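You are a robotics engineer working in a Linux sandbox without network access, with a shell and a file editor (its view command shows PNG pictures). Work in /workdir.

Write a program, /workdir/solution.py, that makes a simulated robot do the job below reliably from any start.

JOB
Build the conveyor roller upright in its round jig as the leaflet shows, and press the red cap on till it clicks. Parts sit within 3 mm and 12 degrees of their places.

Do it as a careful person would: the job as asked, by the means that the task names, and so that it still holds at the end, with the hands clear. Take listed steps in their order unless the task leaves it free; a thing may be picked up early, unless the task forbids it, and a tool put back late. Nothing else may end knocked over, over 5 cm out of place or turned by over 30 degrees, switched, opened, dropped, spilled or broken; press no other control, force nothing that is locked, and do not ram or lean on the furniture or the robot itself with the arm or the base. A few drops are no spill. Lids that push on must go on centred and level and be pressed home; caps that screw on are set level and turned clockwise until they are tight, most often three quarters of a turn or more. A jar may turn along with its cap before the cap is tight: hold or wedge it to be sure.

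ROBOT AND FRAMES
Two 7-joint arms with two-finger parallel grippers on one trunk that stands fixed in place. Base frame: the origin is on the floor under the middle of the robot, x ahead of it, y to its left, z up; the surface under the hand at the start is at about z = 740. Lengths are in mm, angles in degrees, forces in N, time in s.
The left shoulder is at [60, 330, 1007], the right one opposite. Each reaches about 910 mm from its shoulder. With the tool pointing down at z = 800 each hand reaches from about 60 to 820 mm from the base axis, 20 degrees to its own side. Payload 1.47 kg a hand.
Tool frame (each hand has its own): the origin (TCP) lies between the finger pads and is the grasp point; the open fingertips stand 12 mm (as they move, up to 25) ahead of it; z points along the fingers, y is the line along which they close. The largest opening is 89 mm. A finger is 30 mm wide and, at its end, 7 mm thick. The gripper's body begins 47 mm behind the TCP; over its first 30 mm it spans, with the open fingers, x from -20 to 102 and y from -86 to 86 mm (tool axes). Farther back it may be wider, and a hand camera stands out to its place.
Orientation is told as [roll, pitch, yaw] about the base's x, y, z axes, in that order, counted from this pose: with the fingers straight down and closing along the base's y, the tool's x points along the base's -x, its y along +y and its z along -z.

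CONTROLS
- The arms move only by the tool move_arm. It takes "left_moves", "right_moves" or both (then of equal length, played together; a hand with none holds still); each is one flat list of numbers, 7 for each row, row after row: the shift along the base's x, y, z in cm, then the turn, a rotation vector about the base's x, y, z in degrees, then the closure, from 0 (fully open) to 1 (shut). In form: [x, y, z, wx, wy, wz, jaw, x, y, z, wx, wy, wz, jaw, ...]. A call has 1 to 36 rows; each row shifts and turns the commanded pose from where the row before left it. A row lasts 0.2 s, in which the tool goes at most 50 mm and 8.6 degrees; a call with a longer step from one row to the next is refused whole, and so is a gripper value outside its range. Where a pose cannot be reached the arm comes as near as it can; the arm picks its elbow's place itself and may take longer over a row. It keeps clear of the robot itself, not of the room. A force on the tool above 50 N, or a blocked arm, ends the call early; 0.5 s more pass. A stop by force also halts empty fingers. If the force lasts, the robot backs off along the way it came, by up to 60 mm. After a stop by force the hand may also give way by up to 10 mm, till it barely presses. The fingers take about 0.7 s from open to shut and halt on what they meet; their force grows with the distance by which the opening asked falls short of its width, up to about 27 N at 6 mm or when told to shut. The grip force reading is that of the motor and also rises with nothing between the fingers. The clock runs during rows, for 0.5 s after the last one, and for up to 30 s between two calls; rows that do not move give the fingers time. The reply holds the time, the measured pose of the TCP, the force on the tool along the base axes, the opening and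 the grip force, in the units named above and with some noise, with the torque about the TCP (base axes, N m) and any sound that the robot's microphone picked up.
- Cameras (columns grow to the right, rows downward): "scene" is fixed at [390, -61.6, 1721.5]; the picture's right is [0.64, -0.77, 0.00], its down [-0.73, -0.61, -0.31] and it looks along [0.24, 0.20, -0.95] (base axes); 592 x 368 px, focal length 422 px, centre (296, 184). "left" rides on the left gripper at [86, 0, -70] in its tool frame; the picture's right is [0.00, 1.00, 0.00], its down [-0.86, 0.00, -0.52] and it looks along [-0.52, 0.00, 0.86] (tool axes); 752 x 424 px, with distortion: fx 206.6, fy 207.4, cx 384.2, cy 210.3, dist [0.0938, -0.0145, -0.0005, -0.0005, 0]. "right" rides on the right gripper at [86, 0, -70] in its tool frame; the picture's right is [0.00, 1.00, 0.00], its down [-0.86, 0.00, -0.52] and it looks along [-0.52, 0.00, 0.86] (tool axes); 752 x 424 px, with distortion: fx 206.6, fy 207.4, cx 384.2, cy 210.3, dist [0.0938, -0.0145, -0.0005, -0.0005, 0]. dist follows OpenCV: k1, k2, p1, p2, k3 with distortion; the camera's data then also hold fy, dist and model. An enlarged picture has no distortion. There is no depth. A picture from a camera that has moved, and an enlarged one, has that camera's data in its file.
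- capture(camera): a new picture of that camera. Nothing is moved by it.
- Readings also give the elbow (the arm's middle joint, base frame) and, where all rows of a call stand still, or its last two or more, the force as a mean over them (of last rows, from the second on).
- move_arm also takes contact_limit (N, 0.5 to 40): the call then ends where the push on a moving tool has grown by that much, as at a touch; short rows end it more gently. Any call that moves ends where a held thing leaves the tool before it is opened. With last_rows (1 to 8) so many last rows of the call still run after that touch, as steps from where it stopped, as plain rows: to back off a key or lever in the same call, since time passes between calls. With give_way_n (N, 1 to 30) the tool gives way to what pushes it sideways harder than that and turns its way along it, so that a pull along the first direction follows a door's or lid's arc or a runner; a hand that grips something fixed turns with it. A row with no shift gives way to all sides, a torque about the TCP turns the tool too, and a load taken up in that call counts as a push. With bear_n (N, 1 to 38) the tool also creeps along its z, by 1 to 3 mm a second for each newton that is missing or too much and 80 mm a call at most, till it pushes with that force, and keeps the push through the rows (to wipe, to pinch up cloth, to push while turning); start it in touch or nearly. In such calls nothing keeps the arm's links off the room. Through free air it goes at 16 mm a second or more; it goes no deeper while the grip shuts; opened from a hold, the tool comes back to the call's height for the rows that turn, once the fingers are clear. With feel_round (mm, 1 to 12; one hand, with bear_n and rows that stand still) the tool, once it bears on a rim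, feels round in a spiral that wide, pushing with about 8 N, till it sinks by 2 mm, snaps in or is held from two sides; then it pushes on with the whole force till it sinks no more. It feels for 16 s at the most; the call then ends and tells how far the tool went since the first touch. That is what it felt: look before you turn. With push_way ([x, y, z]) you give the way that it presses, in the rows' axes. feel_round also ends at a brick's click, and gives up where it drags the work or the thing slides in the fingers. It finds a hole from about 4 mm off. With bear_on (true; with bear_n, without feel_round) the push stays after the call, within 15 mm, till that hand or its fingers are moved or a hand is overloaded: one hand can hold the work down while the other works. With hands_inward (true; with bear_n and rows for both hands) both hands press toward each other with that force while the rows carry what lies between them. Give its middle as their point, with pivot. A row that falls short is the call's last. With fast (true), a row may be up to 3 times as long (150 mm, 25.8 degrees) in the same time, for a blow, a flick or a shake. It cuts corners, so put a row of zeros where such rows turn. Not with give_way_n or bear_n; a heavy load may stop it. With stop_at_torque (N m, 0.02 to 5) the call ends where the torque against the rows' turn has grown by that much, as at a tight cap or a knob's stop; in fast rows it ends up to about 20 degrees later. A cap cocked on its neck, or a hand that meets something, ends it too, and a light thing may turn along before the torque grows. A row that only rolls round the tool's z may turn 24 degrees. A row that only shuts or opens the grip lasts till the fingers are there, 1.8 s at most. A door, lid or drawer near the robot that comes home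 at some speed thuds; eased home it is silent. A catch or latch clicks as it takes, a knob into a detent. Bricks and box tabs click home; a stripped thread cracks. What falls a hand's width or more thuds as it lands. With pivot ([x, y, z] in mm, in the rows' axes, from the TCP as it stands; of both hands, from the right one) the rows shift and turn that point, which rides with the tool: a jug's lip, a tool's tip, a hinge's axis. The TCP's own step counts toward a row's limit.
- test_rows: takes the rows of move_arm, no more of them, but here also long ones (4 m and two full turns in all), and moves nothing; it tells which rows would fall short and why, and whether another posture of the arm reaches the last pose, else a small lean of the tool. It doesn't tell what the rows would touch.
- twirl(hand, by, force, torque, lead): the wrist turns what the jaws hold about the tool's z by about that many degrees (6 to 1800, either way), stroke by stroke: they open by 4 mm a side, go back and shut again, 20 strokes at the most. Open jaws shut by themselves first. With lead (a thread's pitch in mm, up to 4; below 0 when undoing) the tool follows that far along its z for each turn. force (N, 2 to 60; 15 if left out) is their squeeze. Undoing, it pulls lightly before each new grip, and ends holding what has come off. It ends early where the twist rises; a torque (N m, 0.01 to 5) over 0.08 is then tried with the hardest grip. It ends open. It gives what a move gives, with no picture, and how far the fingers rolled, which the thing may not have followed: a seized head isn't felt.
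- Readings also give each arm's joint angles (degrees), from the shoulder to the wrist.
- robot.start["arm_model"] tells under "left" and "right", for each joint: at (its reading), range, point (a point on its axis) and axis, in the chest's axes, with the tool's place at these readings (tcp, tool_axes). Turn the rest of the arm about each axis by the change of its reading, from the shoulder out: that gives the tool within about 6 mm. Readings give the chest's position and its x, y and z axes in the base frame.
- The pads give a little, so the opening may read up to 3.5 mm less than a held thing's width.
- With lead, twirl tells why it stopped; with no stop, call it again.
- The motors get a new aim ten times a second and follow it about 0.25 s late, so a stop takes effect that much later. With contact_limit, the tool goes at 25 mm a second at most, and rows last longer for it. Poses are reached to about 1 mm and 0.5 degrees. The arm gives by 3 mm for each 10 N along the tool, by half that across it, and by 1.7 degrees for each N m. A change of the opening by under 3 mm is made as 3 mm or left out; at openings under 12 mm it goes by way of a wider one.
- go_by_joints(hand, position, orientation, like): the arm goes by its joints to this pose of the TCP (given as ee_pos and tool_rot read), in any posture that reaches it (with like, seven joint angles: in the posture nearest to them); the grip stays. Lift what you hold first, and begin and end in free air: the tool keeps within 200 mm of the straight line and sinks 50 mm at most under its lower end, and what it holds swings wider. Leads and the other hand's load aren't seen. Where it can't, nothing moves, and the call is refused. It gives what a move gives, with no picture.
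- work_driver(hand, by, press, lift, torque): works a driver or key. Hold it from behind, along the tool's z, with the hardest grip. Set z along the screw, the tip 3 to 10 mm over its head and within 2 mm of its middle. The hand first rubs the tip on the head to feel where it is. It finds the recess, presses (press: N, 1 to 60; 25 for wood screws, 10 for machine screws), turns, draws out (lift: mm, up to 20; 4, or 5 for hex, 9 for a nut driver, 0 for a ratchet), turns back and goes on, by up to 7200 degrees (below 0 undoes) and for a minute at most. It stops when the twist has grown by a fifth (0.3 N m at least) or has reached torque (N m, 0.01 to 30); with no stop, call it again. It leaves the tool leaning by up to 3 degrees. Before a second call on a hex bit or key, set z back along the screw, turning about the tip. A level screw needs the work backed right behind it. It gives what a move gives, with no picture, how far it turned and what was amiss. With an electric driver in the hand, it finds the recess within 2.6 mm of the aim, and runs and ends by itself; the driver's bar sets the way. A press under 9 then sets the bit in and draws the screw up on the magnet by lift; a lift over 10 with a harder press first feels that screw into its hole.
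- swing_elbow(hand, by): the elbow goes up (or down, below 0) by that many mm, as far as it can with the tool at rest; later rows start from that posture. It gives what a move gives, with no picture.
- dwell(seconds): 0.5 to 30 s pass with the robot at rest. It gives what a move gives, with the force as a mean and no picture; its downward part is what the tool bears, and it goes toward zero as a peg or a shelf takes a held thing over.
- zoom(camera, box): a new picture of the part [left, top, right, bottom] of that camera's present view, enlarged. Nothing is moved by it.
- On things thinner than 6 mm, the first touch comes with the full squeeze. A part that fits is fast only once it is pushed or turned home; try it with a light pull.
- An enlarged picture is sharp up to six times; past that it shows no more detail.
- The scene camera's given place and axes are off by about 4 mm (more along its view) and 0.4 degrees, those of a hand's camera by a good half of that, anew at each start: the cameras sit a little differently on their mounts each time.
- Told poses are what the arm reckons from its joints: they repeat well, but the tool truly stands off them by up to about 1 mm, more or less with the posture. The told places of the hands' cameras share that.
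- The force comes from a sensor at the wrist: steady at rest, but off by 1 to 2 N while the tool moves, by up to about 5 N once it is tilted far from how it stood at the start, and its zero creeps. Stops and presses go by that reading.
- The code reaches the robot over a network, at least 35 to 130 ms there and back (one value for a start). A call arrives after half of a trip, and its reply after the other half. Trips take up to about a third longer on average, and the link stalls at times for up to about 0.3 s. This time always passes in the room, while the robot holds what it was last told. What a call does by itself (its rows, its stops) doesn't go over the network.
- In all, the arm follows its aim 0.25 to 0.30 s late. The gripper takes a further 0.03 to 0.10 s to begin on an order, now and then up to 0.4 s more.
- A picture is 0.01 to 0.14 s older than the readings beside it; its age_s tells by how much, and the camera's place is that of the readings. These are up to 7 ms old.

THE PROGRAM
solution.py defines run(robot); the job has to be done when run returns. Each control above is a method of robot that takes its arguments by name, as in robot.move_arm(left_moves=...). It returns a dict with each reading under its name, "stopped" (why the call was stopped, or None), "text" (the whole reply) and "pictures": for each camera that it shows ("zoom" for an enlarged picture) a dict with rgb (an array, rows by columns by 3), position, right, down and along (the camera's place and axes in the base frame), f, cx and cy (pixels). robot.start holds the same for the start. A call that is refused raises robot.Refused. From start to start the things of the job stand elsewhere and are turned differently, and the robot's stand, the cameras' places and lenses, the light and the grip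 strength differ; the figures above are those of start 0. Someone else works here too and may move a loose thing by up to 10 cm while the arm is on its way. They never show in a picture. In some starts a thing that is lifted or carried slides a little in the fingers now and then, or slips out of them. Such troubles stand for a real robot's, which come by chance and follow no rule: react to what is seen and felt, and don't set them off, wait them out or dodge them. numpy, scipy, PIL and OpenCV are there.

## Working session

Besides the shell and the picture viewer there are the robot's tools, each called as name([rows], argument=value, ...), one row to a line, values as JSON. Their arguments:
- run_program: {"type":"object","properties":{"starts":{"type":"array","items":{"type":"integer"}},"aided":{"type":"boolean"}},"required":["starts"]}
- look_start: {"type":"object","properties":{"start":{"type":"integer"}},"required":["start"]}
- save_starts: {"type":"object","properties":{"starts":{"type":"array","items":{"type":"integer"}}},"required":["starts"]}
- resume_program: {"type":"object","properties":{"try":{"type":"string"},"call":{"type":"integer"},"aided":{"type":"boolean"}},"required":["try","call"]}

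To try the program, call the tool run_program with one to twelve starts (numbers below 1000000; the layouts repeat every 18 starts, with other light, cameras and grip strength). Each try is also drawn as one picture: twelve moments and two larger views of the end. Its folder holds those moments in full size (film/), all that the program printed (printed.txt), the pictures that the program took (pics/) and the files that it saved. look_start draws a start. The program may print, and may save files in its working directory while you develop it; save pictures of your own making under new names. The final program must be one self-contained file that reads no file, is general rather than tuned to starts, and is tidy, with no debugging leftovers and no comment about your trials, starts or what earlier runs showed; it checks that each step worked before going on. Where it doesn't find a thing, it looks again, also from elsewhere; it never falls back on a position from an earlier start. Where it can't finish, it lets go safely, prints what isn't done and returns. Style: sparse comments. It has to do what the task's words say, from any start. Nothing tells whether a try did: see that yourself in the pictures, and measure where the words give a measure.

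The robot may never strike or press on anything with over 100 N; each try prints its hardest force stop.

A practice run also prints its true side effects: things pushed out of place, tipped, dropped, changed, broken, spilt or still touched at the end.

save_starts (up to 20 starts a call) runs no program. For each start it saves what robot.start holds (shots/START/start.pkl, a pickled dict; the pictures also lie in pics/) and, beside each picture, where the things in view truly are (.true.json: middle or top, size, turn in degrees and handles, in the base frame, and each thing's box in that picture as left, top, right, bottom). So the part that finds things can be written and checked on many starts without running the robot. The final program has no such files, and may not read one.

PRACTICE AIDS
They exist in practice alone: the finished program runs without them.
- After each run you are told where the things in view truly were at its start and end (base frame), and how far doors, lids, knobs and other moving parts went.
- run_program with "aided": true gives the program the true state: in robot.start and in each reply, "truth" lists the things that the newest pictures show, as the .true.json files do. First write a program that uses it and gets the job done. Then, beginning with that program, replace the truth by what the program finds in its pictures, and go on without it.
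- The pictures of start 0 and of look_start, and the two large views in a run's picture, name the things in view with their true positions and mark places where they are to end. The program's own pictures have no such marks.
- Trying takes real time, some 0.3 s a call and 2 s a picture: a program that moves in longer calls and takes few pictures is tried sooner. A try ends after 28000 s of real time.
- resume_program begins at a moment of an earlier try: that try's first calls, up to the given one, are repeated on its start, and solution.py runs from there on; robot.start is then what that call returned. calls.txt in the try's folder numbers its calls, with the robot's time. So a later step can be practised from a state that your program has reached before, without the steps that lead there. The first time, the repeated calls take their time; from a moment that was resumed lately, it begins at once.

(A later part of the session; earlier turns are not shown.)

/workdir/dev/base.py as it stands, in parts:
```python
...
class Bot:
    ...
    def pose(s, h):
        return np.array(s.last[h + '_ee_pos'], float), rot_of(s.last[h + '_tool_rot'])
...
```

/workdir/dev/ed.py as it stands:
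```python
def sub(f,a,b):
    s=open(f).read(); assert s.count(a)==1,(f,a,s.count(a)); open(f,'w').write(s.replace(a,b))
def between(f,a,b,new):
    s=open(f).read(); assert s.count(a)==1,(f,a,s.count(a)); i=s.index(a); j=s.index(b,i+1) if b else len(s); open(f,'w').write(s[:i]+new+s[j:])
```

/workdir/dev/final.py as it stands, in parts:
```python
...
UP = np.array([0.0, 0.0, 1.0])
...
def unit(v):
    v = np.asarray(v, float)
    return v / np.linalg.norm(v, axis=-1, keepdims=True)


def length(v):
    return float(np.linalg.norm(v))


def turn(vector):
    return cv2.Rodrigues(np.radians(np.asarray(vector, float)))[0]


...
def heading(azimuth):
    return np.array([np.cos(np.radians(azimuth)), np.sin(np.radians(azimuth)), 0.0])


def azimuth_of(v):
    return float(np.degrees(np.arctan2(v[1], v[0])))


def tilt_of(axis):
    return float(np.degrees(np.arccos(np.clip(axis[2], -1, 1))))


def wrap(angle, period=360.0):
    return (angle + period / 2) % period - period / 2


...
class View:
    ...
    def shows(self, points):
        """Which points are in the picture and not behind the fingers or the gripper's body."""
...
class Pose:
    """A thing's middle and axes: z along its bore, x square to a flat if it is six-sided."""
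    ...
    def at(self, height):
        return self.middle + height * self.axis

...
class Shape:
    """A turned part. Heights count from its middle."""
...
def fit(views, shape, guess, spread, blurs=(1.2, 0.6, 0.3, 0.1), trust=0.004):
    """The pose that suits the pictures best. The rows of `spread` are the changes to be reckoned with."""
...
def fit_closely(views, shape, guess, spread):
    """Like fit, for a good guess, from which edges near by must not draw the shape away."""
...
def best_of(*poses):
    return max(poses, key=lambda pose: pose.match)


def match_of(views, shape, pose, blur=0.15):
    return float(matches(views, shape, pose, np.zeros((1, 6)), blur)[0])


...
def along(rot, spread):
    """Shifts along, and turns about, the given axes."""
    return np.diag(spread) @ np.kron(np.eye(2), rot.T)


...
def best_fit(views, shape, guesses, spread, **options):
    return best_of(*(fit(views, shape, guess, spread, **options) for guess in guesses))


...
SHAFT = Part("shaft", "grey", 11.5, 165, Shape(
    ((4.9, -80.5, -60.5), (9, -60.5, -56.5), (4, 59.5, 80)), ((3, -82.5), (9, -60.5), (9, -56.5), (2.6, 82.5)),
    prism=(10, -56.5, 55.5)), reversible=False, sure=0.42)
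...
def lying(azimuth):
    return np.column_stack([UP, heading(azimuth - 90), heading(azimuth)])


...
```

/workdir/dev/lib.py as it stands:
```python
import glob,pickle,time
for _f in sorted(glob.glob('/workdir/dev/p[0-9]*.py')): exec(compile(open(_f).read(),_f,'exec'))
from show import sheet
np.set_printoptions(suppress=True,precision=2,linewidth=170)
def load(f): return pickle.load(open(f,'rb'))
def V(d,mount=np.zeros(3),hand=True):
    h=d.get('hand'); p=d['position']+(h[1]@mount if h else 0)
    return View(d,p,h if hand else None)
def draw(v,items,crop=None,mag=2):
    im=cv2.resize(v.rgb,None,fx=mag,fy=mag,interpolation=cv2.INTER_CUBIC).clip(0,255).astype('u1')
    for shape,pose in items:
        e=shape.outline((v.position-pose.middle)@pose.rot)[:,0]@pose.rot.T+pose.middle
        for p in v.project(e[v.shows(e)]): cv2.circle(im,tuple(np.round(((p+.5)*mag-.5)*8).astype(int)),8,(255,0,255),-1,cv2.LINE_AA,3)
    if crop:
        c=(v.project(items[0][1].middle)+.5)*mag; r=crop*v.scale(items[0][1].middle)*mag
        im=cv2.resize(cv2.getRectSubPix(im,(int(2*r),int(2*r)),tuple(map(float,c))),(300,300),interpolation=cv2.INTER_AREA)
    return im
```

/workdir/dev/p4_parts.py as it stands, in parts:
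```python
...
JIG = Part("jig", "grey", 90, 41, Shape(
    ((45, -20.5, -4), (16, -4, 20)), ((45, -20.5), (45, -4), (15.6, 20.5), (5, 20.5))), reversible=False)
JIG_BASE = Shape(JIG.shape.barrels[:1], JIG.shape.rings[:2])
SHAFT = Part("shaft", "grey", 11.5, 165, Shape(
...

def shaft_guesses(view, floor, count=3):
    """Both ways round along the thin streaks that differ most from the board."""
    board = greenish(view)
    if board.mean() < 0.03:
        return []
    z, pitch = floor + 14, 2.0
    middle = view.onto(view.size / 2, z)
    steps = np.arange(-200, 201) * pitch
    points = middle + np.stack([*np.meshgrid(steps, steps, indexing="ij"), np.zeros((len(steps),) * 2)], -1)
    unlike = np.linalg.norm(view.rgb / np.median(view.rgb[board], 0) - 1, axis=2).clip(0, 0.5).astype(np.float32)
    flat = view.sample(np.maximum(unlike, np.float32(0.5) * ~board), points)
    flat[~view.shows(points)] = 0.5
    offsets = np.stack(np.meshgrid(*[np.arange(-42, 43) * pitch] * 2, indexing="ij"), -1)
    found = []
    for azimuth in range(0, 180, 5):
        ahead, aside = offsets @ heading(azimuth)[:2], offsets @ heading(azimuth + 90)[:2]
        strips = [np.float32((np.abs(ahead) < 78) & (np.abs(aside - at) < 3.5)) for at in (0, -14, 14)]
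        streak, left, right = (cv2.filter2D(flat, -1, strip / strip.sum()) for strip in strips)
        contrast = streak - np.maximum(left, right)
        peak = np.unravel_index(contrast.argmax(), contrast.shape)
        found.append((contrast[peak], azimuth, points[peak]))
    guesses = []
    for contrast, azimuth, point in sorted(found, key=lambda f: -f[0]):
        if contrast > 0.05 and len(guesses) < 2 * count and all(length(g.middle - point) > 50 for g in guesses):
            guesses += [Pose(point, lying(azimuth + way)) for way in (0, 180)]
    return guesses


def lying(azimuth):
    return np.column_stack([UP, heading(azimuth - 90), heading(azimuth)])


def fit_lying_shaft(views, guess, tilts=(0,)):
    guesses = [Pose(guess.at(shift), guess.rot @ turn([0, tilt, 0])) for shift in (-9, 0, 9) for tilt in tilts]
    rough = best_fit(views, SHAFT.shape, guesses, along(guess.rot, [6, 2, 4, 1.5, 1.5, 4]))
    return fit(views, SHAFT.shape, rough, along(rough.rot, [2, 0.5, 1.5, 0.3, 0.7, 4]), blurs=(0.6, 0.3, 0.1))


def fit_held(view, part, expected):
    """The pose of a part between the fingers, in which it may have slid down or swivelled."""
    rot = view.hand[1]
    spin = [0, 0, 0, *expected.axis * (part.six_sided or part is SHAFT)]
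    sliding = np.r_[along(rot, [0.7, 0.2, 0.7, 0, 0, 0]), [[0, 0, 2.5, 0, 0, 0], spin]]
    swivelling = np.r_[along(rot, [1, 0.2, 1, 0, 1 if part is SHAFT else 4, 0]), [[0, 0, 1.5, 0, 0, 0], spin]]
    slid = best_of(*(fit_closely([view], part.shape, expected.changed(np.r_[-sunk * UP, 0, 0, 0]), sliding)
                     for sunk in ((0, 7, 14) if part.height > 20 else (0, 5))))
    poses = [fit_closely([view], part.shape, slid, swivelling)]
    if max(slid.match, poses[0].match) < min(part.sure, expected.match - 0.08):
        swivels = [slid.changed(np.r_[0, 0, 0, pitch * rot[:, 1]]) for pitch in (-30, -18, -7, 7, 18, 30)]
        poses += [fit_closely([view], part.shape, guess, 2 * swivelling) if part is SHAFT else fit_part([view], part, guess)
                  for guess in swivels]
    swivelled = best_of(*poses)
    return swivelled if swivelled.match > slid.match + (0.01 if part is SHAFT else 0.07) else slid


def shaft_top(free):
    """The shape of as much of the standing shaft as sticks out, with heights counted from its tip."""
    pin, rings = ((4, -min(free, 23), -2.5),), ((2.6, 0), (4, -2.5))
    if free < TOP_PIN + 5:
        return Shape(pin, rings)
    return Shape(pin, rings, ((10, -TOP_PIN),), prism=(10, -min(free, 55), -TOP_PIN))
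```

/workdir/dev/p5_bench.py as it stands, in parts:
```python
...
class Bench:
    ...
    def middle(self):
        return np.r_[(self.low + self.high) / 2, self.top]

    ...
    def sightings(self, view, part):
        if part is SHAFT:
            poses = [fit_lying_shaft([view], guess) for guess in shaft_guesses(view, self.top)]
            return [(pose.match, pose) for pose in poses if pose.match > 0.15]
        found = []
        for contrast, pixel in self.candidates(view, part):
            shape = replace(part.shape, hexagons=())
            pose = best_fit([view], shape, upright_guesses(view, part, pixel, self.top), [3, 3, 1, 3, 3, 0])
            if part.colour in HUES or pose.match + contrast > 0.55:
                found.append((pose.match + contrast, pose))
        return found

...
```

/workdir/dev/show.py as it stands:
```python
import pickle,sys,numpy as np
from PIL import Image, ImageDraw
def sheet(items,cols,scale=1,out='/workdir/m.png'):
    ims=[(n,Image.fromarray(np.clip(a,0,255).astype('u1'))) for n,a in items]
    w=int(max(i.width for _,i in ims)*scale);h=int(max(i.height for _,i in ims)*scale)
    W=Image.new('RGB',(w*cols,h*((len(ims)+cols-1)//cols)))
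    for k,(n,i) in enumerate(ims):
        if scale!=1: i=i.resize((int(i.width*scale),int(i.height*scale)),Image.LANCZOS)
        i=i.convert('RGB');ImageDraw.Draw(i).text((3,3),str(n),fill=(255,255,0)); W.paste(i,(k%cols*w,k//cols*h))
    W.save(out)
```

```bash
cd /workdir/dev; cat > t17.py <<'E'
from lib import *
for run in ('017_start1','017_start3','017_start4','017_start6'):
    vs=load(f'../runs/{run}/views.pkl'); print(run,len(vs))
    for k,d in enumerate(vs):
        t=[x for x in d['truth'] or [] if 'shaft' in x['name']]
        if t and k>3 and k<40 and d['hand'][2]>30: print('  ',k,d['position'].round(),round(d['f']),{a:b for a,b in t[0].items() if a in('centre','yaw','tilt')})
E
python3 t17.py
```

```text
017_start1 72
   4 [ 513.  159. 1224.] 389 {'centre': [550.0, -11.0, 767.0], 'yaw': -91.0, 'tilt': 90}
   5 [ 514. -182. 1230.] 389 {'centre': [550.0, -11.0, 767.0], 'yaw': -91.0, 'tilt': 90}
   6 [ 609.  -60. 1041.] 751 {'centre': [550.0, -11.0, 767.0], 'yaw': -91.0, 'tilt': 90}
   7 [548.  99. 956.] 558 {'centre': [550.0, -11.0, 767.0], 'yaw': -91.0, 'tilt': 90}
   8 [ 552. -115.  867.] 503 {'centre': [550.0, -11.0, 767.0], 'yaw': -91.0, 'tilt': 90}
   18 [ 585.  102. 1160.] 360 {'centre': [667.0, 175.0, 753.0], 'yaw': -130.0, 'tilt': 92}
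   19 [ 587. -119. 1167.] 359 {'centre': [667.0, 175.0, 753.0], 'yaw': -130.0, 'tilt': 92}
   20 [ 611.  -60. 1036.] 750 {'centre': [667.0, 175.0, 753.0], 'yaw': -130.0, 'tilt': 92}
   21 [ 608.  -44. 1035.] 751 {'centre': [667.0, 175.0, 753.0], 'yaw': -130.0, 'tilt': 92}
   22 [599.  89. 952.] 559 {'centre': [667.0, 175.0, 753.0], 'yaw': -130.0, 'tilt': 92}
   23 [730. 255. 855.] 503 {'centre': [667.0, 175.0, 753.0], 'yaw': -130.0, 'tilt': 92}
   24 [ 495.  242. 1210.] 410 {'centre': [667.0, 175.0, 753.0], 'yaw': -130.0, 'tilt': 92}
   25 [ 496. -259. 1217.] 410 {'centre': [667.0, 175.0, 753.0], 'yaw': -130.0, 'tilt': 92}
   26 [ 611.  -58. 1036.] 751 {'centre': [667.0, 175.0, 753.0], 'yaw': -130.0, 'tilt': 92}
   27 [ 608.  -44. 1036.] 751 {'centre': [667.0, 175.0, 753.0], 'yaw': -130.0, 'tilt': 92}
   28 [728. 248. 953.] 558 {'centre': [667.0, 175.0, 753.0], 'yaw': -130.0, 'tilt': 92}
   29 [607. 100. 855.] 503 {'centre': [667.0, 175.0, 753.0], 'yaw': -130.0, 'tilt': 92}
   30 [ 555.  202. 1121.] 330 {'centre': [667.0, 175.0, 753.0], 'yaw': -130.0, 'tilt': 92}
   31 [ 557. -219. 1127.] 329 {'centre': [667.0, 175.0, 753.0], 'yaw': -130.0, 'tilt': 92}
   32 [ 611.  -57. 1036.] 751 {'centre': [667.0, 175.0, 753.0], 'yaw': -130.0, 'tilt': 92}
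   33 [ 609.  -43. 1035.] 751 {'centre': [667.0, 175.0, 753.0], 'yaw': -130.0, 'tilt': 92}
   34 [593.  79. 952.] 558 {'centre': [667.0, 175.0, 753.0], 'yaw': -130.0, 'tilt': 92}
   35 [722. 243. 870.] 503 {'centre': [667.0, 175.0, 753.0], 'yaw': -130.0, 'tilt': 92}
   36 [ 516.  162. 1191.] 390 {'centre': [667.0, 175.0, 753.0], 'yaw': -130.0, 'tilt': 92}
   37 [ 516. -179. 1197.] 390 {'centre': [667.0, 175.0, 753.0], 'yaw': -130.0, 'tilt': 92}
   38 [ 612.  -57. 1036.] 751 {'centre': [667.0, 175.0, 753.0], 'yaw': -130.0, 'tilt': 92}
   39 [ 609.  -43. 1036.] 751 {'centre': [667.0, 175.0, 753.0], 'yaw': -130.0, 'tilt': 92}
017_start3 72
   4 [ 562.  160. 1222.] 390 {'centre': [600.0, -11.0, 767.0], 'yaw': -94.0, 'tilt': 90}
   5 [ 563. -177. 1224.] 389 {'centre': [600.0, -11.0, 767.0], 'yaw': -94.0, 'tilt': 90}
   6 [ 674.   31. 1037.] 752 {'centre': [600.0, -11.0, 767.0], 'yaw': -94.0, 'tilt': 90}
   7 [601.  89. 969.] 555 {'centre': [600.0, -11.0, 767.0], 'yaw': -94.0, 'tilt': 90}
   8 [ 597. -108.  878.] 502 {'centre': [600.0, -11.0, 767.0], 'yaw': -94.0, 'tilt': 90}
   18 [ 636.   99. 1158.] 360 {'centre': [568.0, 102.0, 753.0], 'yaw': 90.0, 'tilt': 92}
   19 [ 637. -119. 1161.] 359 {'centre': [568.0, 102.0, 753.0], 'yaw': 90.0, 'tilt': 92}
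   20 [ 678.   29. 1031.] 751 {'centre': [568.0, 102.0, 753.0], 'yaw': 90.0, 'tilt': 92}
   21 [ 671.   42. 1032.] 751 {'centre': [568.0, 102.0, 753.0], 'yaw': 90.0, 'tilt': 92}
   22 [ 577.  106. 1046.] 554 {'centre': [568.0, 102.0, 753.0], 'yaw': 90.0, 'tilt': 92}
   23 [567.  -7. 853.] 502 {'centre': [568.0, 102.0, 753.0], 'yaw': 90.0, 'tilt': 92}
   24 [ 545.  238. 1208.] 410 {'centre': [568.0, 102.0, 753.0], 'yaw': 90.0, 'tilt': 92}
   25 [ 548. -260. 1211.] 410 {'centre': [568.0, 102.0, 753.0], 'yaw': 90.0, 'tilt': 92}
   26 [ 675.   32. 1031.] 752 {'centre': [568.0, 102.0, 753.0], 'yaw': 90.0, 'tilt': 92}
   27 [ 671.   43. 1032.] 752 {'centre': [568.0, 102.0, 753.0], 'yaw': 90.0, 'tilt': 92}
   28 [568. 192. 982.] 549 {'centre': [568.0, 102.0, 753.0], 'yaw': 90.0, 'tilt': 92}
   29 [564.  -6. 851.] 503 {'centre': [568.0, 102.0, 753.0], 'yaw': 90.0, 'tilt': 92}
   30 [ 606.  199. 1118.] 329 {'centre': [568.0, 102.0, 753.0], 'yaw': 90.0, 'tilt': 92}
   31 [ 607. -219. 1121.] 329 {'centre': [568.0, 102.0, 753.0], 'yaw': 90.0, 'tilt': 92}
   32 [ 675.   33. 1031.] 752 {'centre': [568.0, 102.0, 753.0], 'yaw': 90.0, 'tilt': 92}
   33 [ 671.   43. 1031.] 751 {'centre': [568.0, 102.0, 753.0], 'yaw': 90.0, 'tilt': 92}
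   34 [567. -13. 950.] 558 {'centre': [568.0, 102.0, 753.0], 'yaw': 90.0, 'tilt': 92}
   35 [566.  -9. 851.] 503 {'centre': [568.0, 102.0, 753.0], 'yaw': 90.0, 'tilt': 92}
   36 [ 566.  158. 1188.] 390 {'centre': [568.0, 102.0, 753.0], 'yaw': 90.0, 'tilt': 92}
   37 [ 568. -179. 1191.] 390 {'centre': [568.0, 102.0, 753.0], 'yaw': 90.0, 'tilt': 92}
   38 [ 674.   32. 1031.] 752 {'centre': [568.0, 102.0, 753.0], 'yaw': 90.0, 'tilt': 92}
   39 [ 671.   44. 1031.] 751 {'centre': [568.0, 102.0, 753.0], 'yaw': 90.0, 'tilt': 92}
017_start4 74
   4 [ 615.  215. 1229.] 390 {'centre': [650.0, 39.0, 767.0], 'yaw': -35.0, 'tilt': 90}
   5 [ 615. -127. 1221.] 390 {'centre': [650.0, 39.0, 767.0], 'yaw': -35.0, 'tilt': 90}
   6 [ 622. -253. 1032.] 752 {'centre': [650.0, 39.0, 767.0], 'yaw': -35.0, 'tilt': 90}
   7 [649. 150. 955.] 559 {'centre': [650.0, 39.0, 767.0], 'yaw': -35.0, 'tilt': 90}
   8 [651. -59. 887.] 502 {'centre': [650.0, 39.0, 767.0], 'yaw': -35.0, 'tilt': 90}
   18 [ 687.  152. 1166.] 360 {'centre': [642.0, 274.0, 753.0], 'yaw': 130.0, 'tilt': 92}
   19 [ 687.  -70. 1157.] 360 {'centre': [642.0, 274.0, 753.0], 'yaw': 130.0, 'tilt': 92}
   20 [ 623. -253. 1027.] 751 {'centre': [642.0, 274.0, 753.0], 'yaw': 130.0, 'tilt': 92}
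   21 [ 623. -235. 1026.] 751 {'centre': [642.0, 274.0, 753.0], 'yaw': 130.0, 'tilt': 92}
   22 [715. 183. 956.] 558 {'centre': [642.0, 274.0, 753.0], 'yaw': 130.0, 'tilt': 92}
   23 [577. 348. 858.] 503 {'centre': [642.0, 274.0, 753.0], 'yaw': 130.0, 'tilt': 92}
   24 [ 597.  293. 1215.] 410 {'centre': [642.0, 274.0, 753.0], 'yaw': 130.0, 'tilt': 92}
   25 [ 596. -210. 1207.] 410 {'centre': [642.0, 274.0, 753.0], 'yaw': 130.0, 'tilt': 92}
   26 [ 622. -248. 1026.] 752 {'centre': [642.0, 274.0, 753.0], 'yaw': 130.0, 'tilt': 92}
   27 [ 623. -236. 1026.] 751 {'centre': [642.0, 274.0, 753.0], 'yaw': 130.0, 'tilt': 92}
   28 [566. 360. 956.] 558 {'centre': [642.0, 274.0, 753.0], 'yaw': 130.0, 'tilt': 92}
   29 [712. 194. 862.] 503 {'centre': [642.0, 274.0, 753.0], 'yaw': 130.0, 'tilt': 92}
   30 [ 657.  253. 1125.] 329 {'centre': [642.0, 274.0, 753.0], 'yaw': 130.0, 'tilt': 92}
   31 [ 657. -170. 1117.] 329 {'centre': [642.0, 274.0, 753.0], 'yaw': 130.0, 'tilt': 92}
   32 [ 622. -249. 1026.] 751 {'centre': [642.0, 274.0, 753.0], 'yaw': 130.0, 'tilt': 92}
   33 [ 622. -236. 1026.] 751 {'centre': [642.0, 274.0, 753.0], 'yaw': 130.0, 'tilt': 92}
   34 [583. 341. 956.] 559 {'centre': [642.0, 274.0, 753.0], 'yaw': 130.0, 'tilt': 92}
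   35 [719. 186. 862.] 503 {'centre': [642.0, 274.0, 753.0], 'yaw': 130.0, 'tilt': 92}
   36 [ 617.  213. 1196.] 390 {'centre': [642.0, 274.0, 753.0], 'yaw': 130.0, 'tilt': 92}
   37 [ 617. -130. 1187.] 390 {'centre': [642.0, 274.0, 753.0], 'yaw': 130.0, 'tilt': 92}
   38 [ 623. -249. 1026.] 751 {'centre': [642.0, 274.0, 753.0], 'yaw': 130.0, 'tilt': 92}
   39 [ 623. -236. 1027.] 751 {'centre': [642.0, 274.0, 753.0], 'yaw': 130.0, 'tilt': 92}
017_start6 74
   4 [ 646. -101. 1114.] 554 {'centre': [550.0, -11.0, 767.0], 'yaw': -100.0, 'tilt': 90}
   5 [ 616. -241. 1114.] 554 {'centre': [550.0, -11.0, 767.0], 'yaw': -100.0, 'tilt': 90}
   6 [ 516.  156. 1221.] 390 {'centre': [550.0, -11.0, 767.0], 'yaw': -100.0, 'tilt': 90}
   7 [ 515. -181. 1225.] 390 {'centre': [550.0, -11.0, 767.0], 'yaw': -100.0, 'tilt': 90}
   8 [ 631.   39. 1036.] 750 {'centre': [550.0, -11.0, 767.0], 'yaw': -100.0, 'tilt': 90}
   9 [ 548. -117.  951.] 559 {'centre': [550.0, -11.0, 767.0], 'yaw': -100.0, 'tilt': 90}
   10 [ 548. -121.  863.] 502 {'centre': [550.0, -11.0, 767.0], 'yaw': -100.0, 'tilt': 90}
   20 [ 586.   96. 1159.] 360 {'centre': [619.0, -104.0, 753.0], 'yaw': -100.0, 'tilt': 92}
   21 [ 585. -123. 1163.] 360 {'centre': [619.0, -104.0, 753.0], 'yaw': -100.0, 'tilt': 92}
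   22 [ 641.   34. 1031.] 750 {'centre': [619.0, -104.0, 753.0], 'yaw': -100.0, 'tilt': 92}
   23 [ 634.   49. 1031.] 751 {'centre': [619.0, -104.0, 753.0], 'yaw': -100.0, 'tilt': 92}
   24 [635.   9. 953.] 558 {'centre': [619.0, -104.0, 753.0], 'yaw': -100.0, 'tilt': 92}
   25 [ 602. -193.  866.] 503 {'centre': [619.0, -104.0, 753.0], 'yaw': -100.0, 'tilt': 92}
   26 [ 496.  237. 1209.] 410 {'centre': [619.0, -104.0, 753.0], 'yaw': -100.0, 'tilt': 92}
   27 [ 495. -262. 1212.] 410 {'centre': [619.0, -104.0, 753.0], 'yaw': -100.0, 'tilt': 92}
   28 [ 640.   36. 1031.] 751 {'centre': [619.0, -104.0, 753.0], 'yaw': -100.0, 'tilt': 92}
   29 [ 634.   48. 1031.] 751 {'centre': [619.0, -104.0, 753.0], 'yaw': -100.0, 'tilt': 92}
   30 [637.   7. 954.] 558 {'centre': [619.0, -104.0, 753.0], 'yaw': -100.0, 'tilt': 92}
   31 [ 600. -201.  867.] 503 {'centre': [619.0, -104.0, 753.0], 'yaw': -100.0, 'tilt': 92}
   32 [ 557.  196. 1120.] 329 {'centre': [619.0, -104.0, 753.0], 'yaw': -100.0, 'tilt': 92}
   33 [ 556. -222. 1122.] 329 {'centre': [619.0, -104.0, 753.0], 'yaw': -100.0, 'tilt': 92}
   34 [ 639.   37. 1031.] 751 {'centre': [619.0, -104.0, 753.0], 'yaw': -100.0, 'tilt': 92}
   35 [ 634.   49. 1031.] 751 {'centre': [619.0, -104.0, 753.0], 'yaw': -100.0, 'tilt': 92}
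   36 [636.   7. 954.] 559 {'centre': [619.0, -104.0, 753.0], 'yaw': -100.0, 'tilt': 92}
   37 [ 602. -194.  867.] 503 {'centre': [619.0, -104.0, 753.0], 'yaw': -100.0, 'tilt': 92}
   38 [ 516.  157. 1189.] 390 {'centre': [619.0, -104.0, 753.0], 'yaw': -100.0, 'tilt': 92}
   39 [ 516. -182. 1192.] 390 {'centre': [619.0, -104.0, 753.0], 'yaw': -100.0, 'tilt': 92}
```

```bash
cd /workdir/dev; cat > t18.py <<'E'
from lib import *
cases=[('017_start1',22,(667,175),50),('017_start1',28,(667,175),50),('017_start4',22,(642,274),-50),('017_start6',24,(619,-104),80),('017_start6',25,(619,-104),80),('017_start3',22,(568,102),-90)]
ims=[]
for run,k,xy,az in cases:
    v=V(load(f'../runs/{run}/views.pkl')[k])
    out=[]
    for a in (az,az+180):
        g=Pose(np.r_[xy,753.],lying(a)); g=Pose(g.middle,turn(2*heading(a+90))@g.rot)
        ps=[fit([v],SHAFT.shape,Pose(g.at(s),g.rot@turn(UP*r)),[[*heading(a)*3,0,0,0],[*heading(a+90)*1.5,0,0,0],[0,0,0,0,0,1.5]]) for s in(-9,0,9) for r in(0,30)]
        p=best_of(*ps); out.append(p)
        print(run,k,a,p.middle,round(tilt_of(p.axis),1),np.round([q.match for q in ps],2))
    ims.append((f'{run} {k}',draw(v,[(SHAFT.shape,out[0])],None,1)))
sheet(ims,2,1)
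E
python3 t18.py
```

```text
017_start1 22 50 [660.4  167.87 753.31] 92.0 [0.62 0.53 0.62 0.47 0.55 0.4 ]
017_start1 22 230 [671.81 181.46 753.  ] 92.0 [0.49 0.37 0.5  0.39 0.47 0.38]
017_start1 28 50 [667.02 174.73 753.  ] 92.0 [0.65 0.36 0.65 0.37 0.65 0.37]
017_start1 28 230 [680.15 190.38 753.31] 92.0 [0.68 0.49 0.63 0.43 0.63 0.44]
017_start4 22 -50 [642.74 273.53 753.31] 92.0 [0.52 0.27 0.52 0.33 0.46 0.33]
017_start4 22 130 [653.22 261.04 753.31] 92.0 [0.54 0.42 0.38 0.26 0.38 0.27]
017_start6 24 80 [ 619.44 -104.44  752.69] 92.0 [0.6  0.37 0.6  0.37 0.6  0.36]
017_start6 24 260 [622.29 -88.62 753.31] 92.0 [0.58 0.46 0.42 0.3  0.42 0.3 ]
017_start6 25 80 [ 618.04 -103.73  753.  ] 92.0 [0.51 0.39 0.55 0.37 0.53 0.36]
017_start6 25 260 [ 615.56 -117.35  752.69] 92.0 [0.36 0.25 0.36 0.31 0.39 0.28]
017_start3 22 -90 [565.43 102.29 753.  ] 92.0 [0.35 0.35 0.35 0.42 0.34 0.41]
017_start3 22 90 [567.91 102.98 753.  ] 92.0 [0.3 0.3 0.3 0.3 0.3 0.3]
```

View /workdir/m.png

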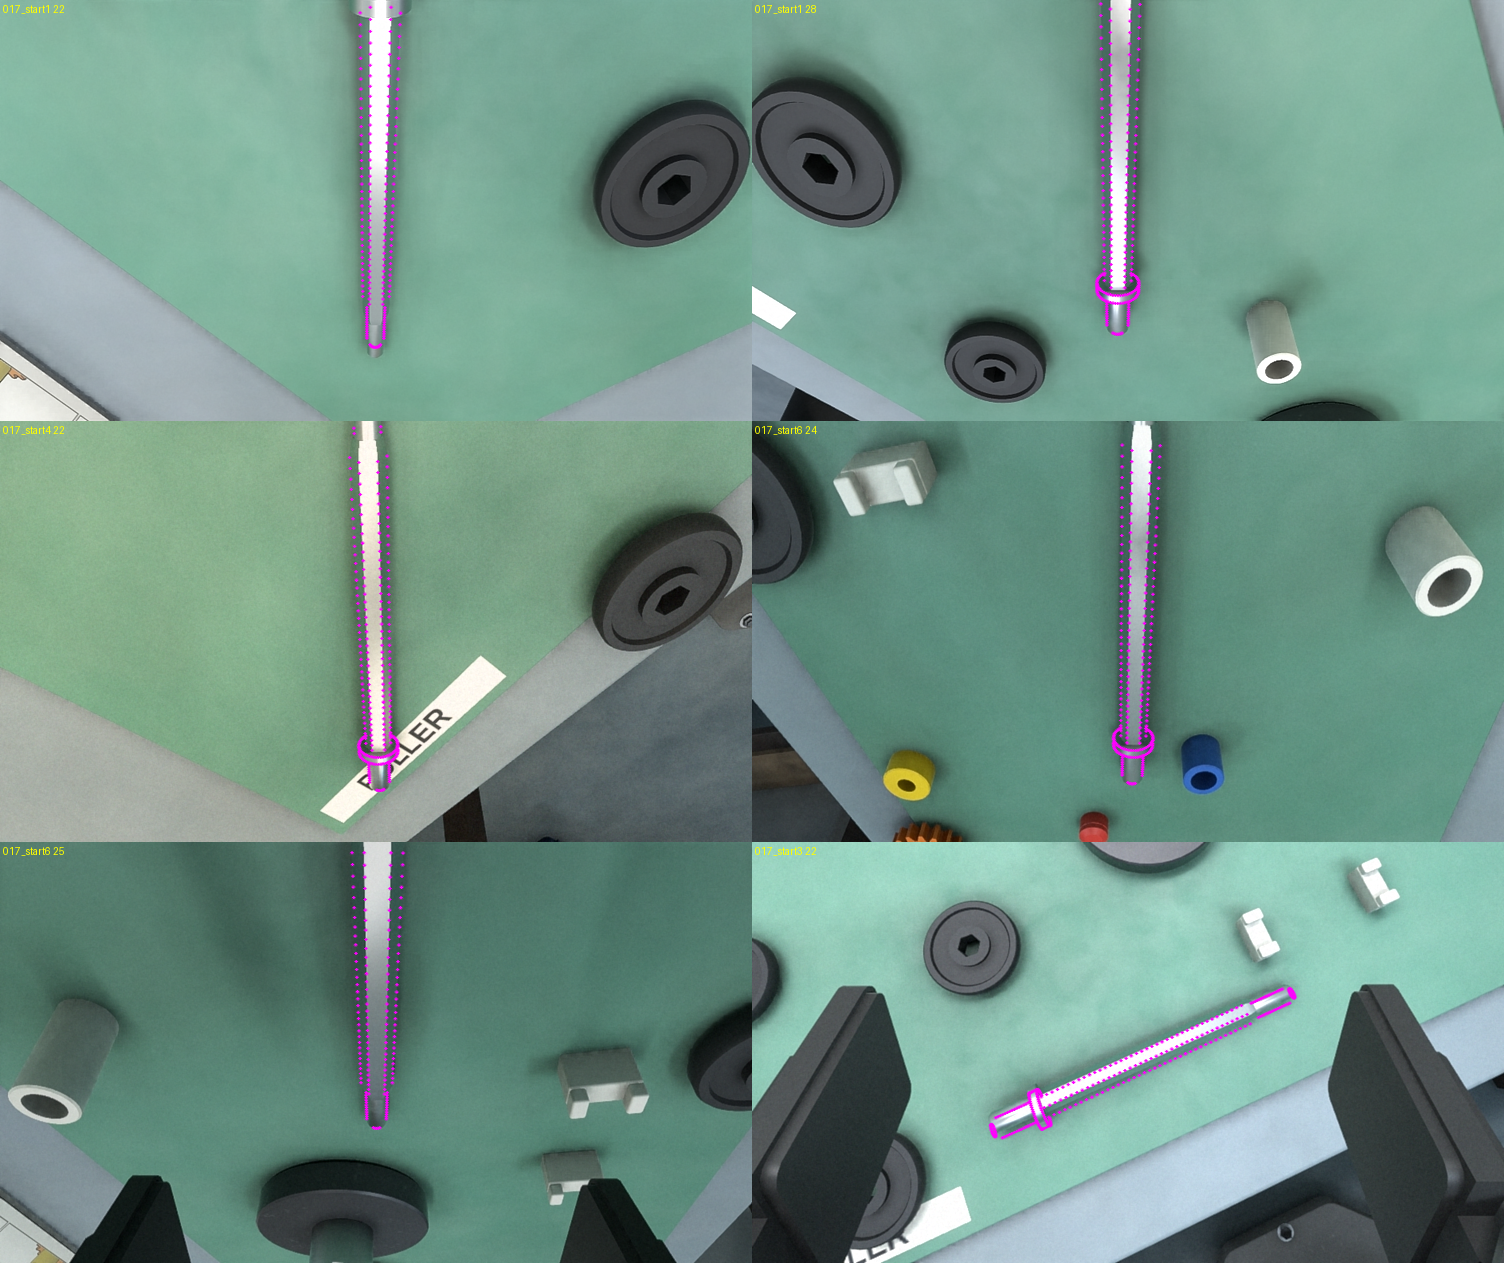

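```bash
cd /workdir/dev; cat ed.py; cat > e1.py <<'E'
from ed import *
sub('p4_parts.py','''    ((45, -20.5, -4), (16, -4, 20)), ((45, -20.5), (45, -4), (15.6, 20.5), (5, 20.5))), reversible=False)
JIG_BASE = Shape(JIG.shape.barrels[:1], JIG.shape.rings[:2])''','''    ((45, -20.5, -4), (16, -4, 20)), ((45, -20.5), (45.1, -3.5), (44.05, -3.5), (15.55, 20.5), (5.05, 20.5))),
    reversible=False)
JIG_BASE = Shape(JIG.shape.barrels[:1], JIG.shape.rings[:3])''')
between('p4_parts.py','def lying(azimuth):','def fit_held(','''def lying(azimuth):
    return np.column_stack([UP, heading(azimuth - 90), heading(azimuth)])


def fit_lying_shaft(view, guess):
    """The shaft's pose in one picture, at about the height of the guess."""
    guesses = [Pose(guess.at(shift), guess.rot) for shift in (-9, 0, 9)]
    rough = best_fit([view], SHAFT.shape, guesses, along(guess.rot, [0, 2, 4, 1.5, 0, 0]), blurs=(2, 1.2, 0.6))
    rolled = [Pose(rough.middle, rough.rot @ turn(UP * roll)) for roll in (0, 20, 40)]
    ray = unit(rough.middle - view.position)
    spread = np.r_[along(guess.rot, [0, 1, 1.5, 0.4, 0, 5]), [[*3 * ray, 0, 0, 0]]]
    return best_fit([view], SHAFT.shape, rolled, spread, blurs=(0.6, 0.3, 0.1))


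def find_lying_shaft(view, floor, count):
    """For each of the likeliest streaks, the shaft's pose with that end as its collar which looks more like it."""
    ends = replace(SHAFT.shape, prism=())
    return [max((fit_lying_shaft(view, Pose(point, lying(azimuth + way))) for way in (0, 180)),
                key=lambda pose: match_of([view], ends, pose, 0.3))
            for point, azimuth in streaks(view, floor, count)]


def triangulate_shaft(above, near, pose):
    """The shaft's pose from two pictures: it may lie in its cradle, on the board or across something."""
    ray = unit(above.position - pose.middle)
    guesses = [Pose(pose.middle + rise * ray, turn(tilt * np.cross(UP, pose.axis)) @ pose.rot @ turn(UP * roll))
               for rise in range(-16, 25, 2) for tilt in range(-16, 17, 2) for roll in (0, 20, 40)]
    guesses.sort(key=lambda guess: -match_of([above, near], SHAFT.shape, guess, 0.6))
    return best_fit([above, near], SHAFT.shape, guesses[:12:3], [1, 1, 1.5, 0.7, 0.7, 0.7], blurs=(0.6, 0.3, 0.1))


''')
sub('p4_parts.py','''def shaft_guesses(view, floor, count=3):
    """Both ways round along the thin streaks that differ most from the board."""''','''def streaks(view, floor, count):
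    """The middle and direction of the thin streaks that differ most from the board."""''')
sub('p4_parts.py','''        if contrast > 0.05 and len(guesses) < 2 * count and all(length(g.middle - point) > 50 for g in guesses):
            guesses += [Pose(point, lying(azimuth + way)) for way in (0, 180)]
    return guesses''','''        if contrast > 0.05 and all(length(other - point) > 50 for other, _ in guesses):
            guesses.append((point, azimuth))
    return guesses[:count]''')
sub('p5_bench.py','''            poses = [fit_lying_shaft([view], guess) for guess in shaft_guesses(view, self.top)]
            return [(pose.match, pose) for pose in poses if pose.match > 0.15]''','''            return [(pose.match, pose) for pose in find_lying_shaft(view, self.top, 3) if pose.match > 0.15]''')
E
python3 e1.py; cat > t19.py <<'E'
from lib import *
import re
for run in sorted(glob.glob('../runs/01[5-7]_start*')):
    m=re.search(r'measure_jig .* v(\d+)',open(f'{run}/log.txt').read())
    d=load(f'{run}/views.pkl')[int(m.group(1))]; v=V(d)
    c=np.array([x for x in d['truth'] if 'jig' in x['name']][0]['centre'],float)
    print(run[-10:],*[f"{(p:=fit_closely([v],JIG.shape,Pose(c+o),[3,3,4,0,0,0])).middle[2]:.1f}/{p.match:.2f}" for o in np.array([[3,2,-9],[-2,3,-5],[1,-3,5],[3,3,9]])])
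AZ={'017_start1':50,'017_start3':-90,'017_start4':-50,'017_start6':80}
for run,az in AZ.items():
    vs=load(f'../runs/{run}/views.pkl')
    for k,d in enumerate(vs[:42]):
        t=[x for x in d['truth'] or [] if 'shaft' in x['name']]
        if not t or d['hand'][2]<30 or not (d['f']<420 or (run,k)==('017_start3',22)) or k<4: continue
        c=np.array(t[0]['centre'],float); v=V(d); a=-90 if c[2]>760 else az
        if not v.shows(np.array([c+80*heading(a),c-80*heading(a)])).all(): continue
        t0=time.time(); ps=find_lying_shaft(v,746,3)
        print(run,k,f'{time.time()-t0:.1f}s',*[f"[{length((p.middle-c)[:2]):.0f} dz{p.middle[2]-c[2]:.0f} a{wrap(azimuth_of(p.axis)-a):.0f} m{p.match:.2f}]" for p in ps])
E
python3 t19.py
```

```text
def sub(f,a,b):
    s=open(f).read(); assert s.count(a)==1,(f,a,s.count(a)); open(f,'w').write(s.replace(a,b))
def between(f,a,b,new):
    s=open(f).read(); assert s.count(a)==1,(f,a,s.count(a)); i=s.index(a); j=s.index(b,i+1) if b else len(s); open(f,'w').write(s[:i]+new+s[j:])
015_start0 766.4/0.81 766.4/0.80 766.5/0.81 766.5/0.81
015_start3 766.2/0.77 766.2/0.77 766.3/0.77 766.2/0.77
015_start6 766.8/0.75 766.8/0.75 766.8/0.75 766.8/0.75
016_start0 766.4/0.78 766.4/0.78 766.5/0.78 766.4/0.78
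016_start2 766.7/0.77 766.8/0.77 766.8/0.77 766.8/0.77
017_start1 766.3/0.79 766.3/0.79 766.4/0.79 766.4/0.79
017_start3 766.2/0.78 766.2/0.78 766.2/0.78 766.3/0.78
017_start4 766.1/0.80 766.1/0.80 766.2/0.80 766.2/0.80
017_start6 767.0/0.78 767.0/0.78 767.0/0.78 767.1/0.78
017_start1 4 4.6s [306 dz-7 a0 m0.16] [4 dz-8 a-0 m0.37] [62 dz-6 a-8 m0.16]
017_start1 5 4.8s [1 dz-7 a-6 m0.27] [71 dz-7 a-14 m0.13] [94 dz-7 a-160 m0.09]
017_start1 18 4.0s [2 dz6 a0 m0.35] [428 dz7 a131 m0.03] [206 dz8 a-140 m0.21]
017_start1 19 3.8s [9 dz6 a-1 m0.34] [77 dz7 a-102 m0.01] [67 dz8 a-8 m0.18]
017_start1 24 4.0s [10 dz7 a-179 m0.31] [205 dz4 a-139 m0.15] [416 dz7 a130 m0.18]
017_start1 30 4.7s [9 dz6 a-180 m0.35] [208 dz6 a40 m0.19] [41 dz7 a10 m0.15]
017_start1 36 3.6s [10 dz7 a-180 m0.34] [418 dz7 a130 m0.05] [209 dz9 a-139 m0.17]
017_start3 4 3.7s [262 dz-7 a-2 m0.17] [3 dz-8 a-3 m0.24] [156 dz-7 a-138 m0.13]
017_start3 5 4.0s [4 dz-6 a-0 m0.42] [111 dz-7 a169 m0.16] [140 dz-7 a-133 m0.09]
017_start3 18 3.6s [6 dz7 a-0 m0.33] [389 dz7 a-88 m0.04] [254 dz6 a-140 m0.12]
017_start3 19 3.4s [7 dz6 a0 m0.39] [244 dz7 a-89 m0.01] [52 dz7 a170 m0.19]
017_start3 22 3.9s [2 dz5 a0 m0.45] [53 dz7 a10 m0.16] [71 dz7 a-166 m0.11]
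017_start3 24 3.6s [8 dz7 a179 m0.42] [336 dz7 a-91 m0.17] [42 dz7 a173 m0.19]
017_start3 25 3.1s [6 dz7 a-1 m0.43] [111 dz7 a87 m0.28] [126 dz8 a-100 m0.06]
017_start3 30 3.7s [4 dz5 a-180 m0.43] [45 dz6 a169 m0.16] [350 dz7 a-93 m0.07]
017_start3 31 3.5s [8 dz9 a1 m0.48] [127 dz7 a-91 m0.21] [56 dz7 a-7 m0.21]
017_start3 36 3.3s [5 dz7 a179 m0.38] [351 dz7 a89 m0.04] [251 dz7 a-138 m0.12]
017_start3 37 3.5s [6 dz8 a-0 m0.50] [130 dz7 a-88 m0.23] [42 dz6 a171 m0.23]
017_start4 4 4.0s [307 dz-7 a1 m0.20] [1 dz-7 a-174 m0.22] [228 dz-7 a90 m0.14]
017_start4 5 3.7s [5 dz-6 a-0 m0.40] [262 dz-7 a162 m0.10] [134 dz-8 a144 m0.05]
017_start4 18 4.1s [3 dz8 a-0 m0.35] [62 dz10 a-41 m0.14] [195 dz9 a-136 m0.06]
017_start4 24 3.4s [2 dz7 a0 m0.33] [73 dz6 a-39 m0.11] [457 dz7 a-130 m0.10]
017_start4 30 3.7s [25 dz8 a180 m0.31] [86 dz8 a-40 m0.22] [460 dz7 a-132 m0.12]
017_start4 36 3.7s [7 dz6 a0 m0.30] [474 dz7 a-128 m0.11] [72 dz6 a141 m0.22]
017_start6 6 4.0s [306 dz-7 a1 m0.15] [2 dz-8 a-174 m0.23] [150 dz-7 a-140 m0.11]
017_start6 7 3.9s [2 dz-6 a-0 m0.39] [183 dz-5 a-45 m0.09] [200 dz-7 a125 m0.01]
017_start6 20 3.4s [4 dz9 a1 m0.41] [413 dz7 a10 m0.18] [172 dz7 a99 m0.03]
017_start6 21 4.1s [5 dz10 a-1 m0.30] [51 dz7 a-10 m0.20] [47 dz6 a-173 m0.15]
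017_start6 26 3.6s [29 dz7 a1 m0.40] [404 dz4 a-170 m0.13] [129 dz7 a101 m0.16]
017_start6 27 3.7s [7 dz6 a0 m0.36] [313 dz6 a-79 m0.20] [54 dz8 a-11 m0.20]
017_start6 32 3.8s [6 dz9 a1 m0.46] [402 dz6 a-171 m0.26] [63 dz7 a-11 m0.22]
017_start6 33 3.4s [7 dz6 a180 m0.39] [53 dz8 a-11 m0.21] [315 dz7 a97 m0.09]
017_start6 38 3.5s [31 dz7 a-179 m0.33] [414 dz8 a-170 m0.16] [138 dz7 a97 m0.10]
017_start6 39 3.4s [7 dz8 a-179 m0.36] [325 dz7 a97 m0.17] [53 dz8 a-10 m0.19]
```

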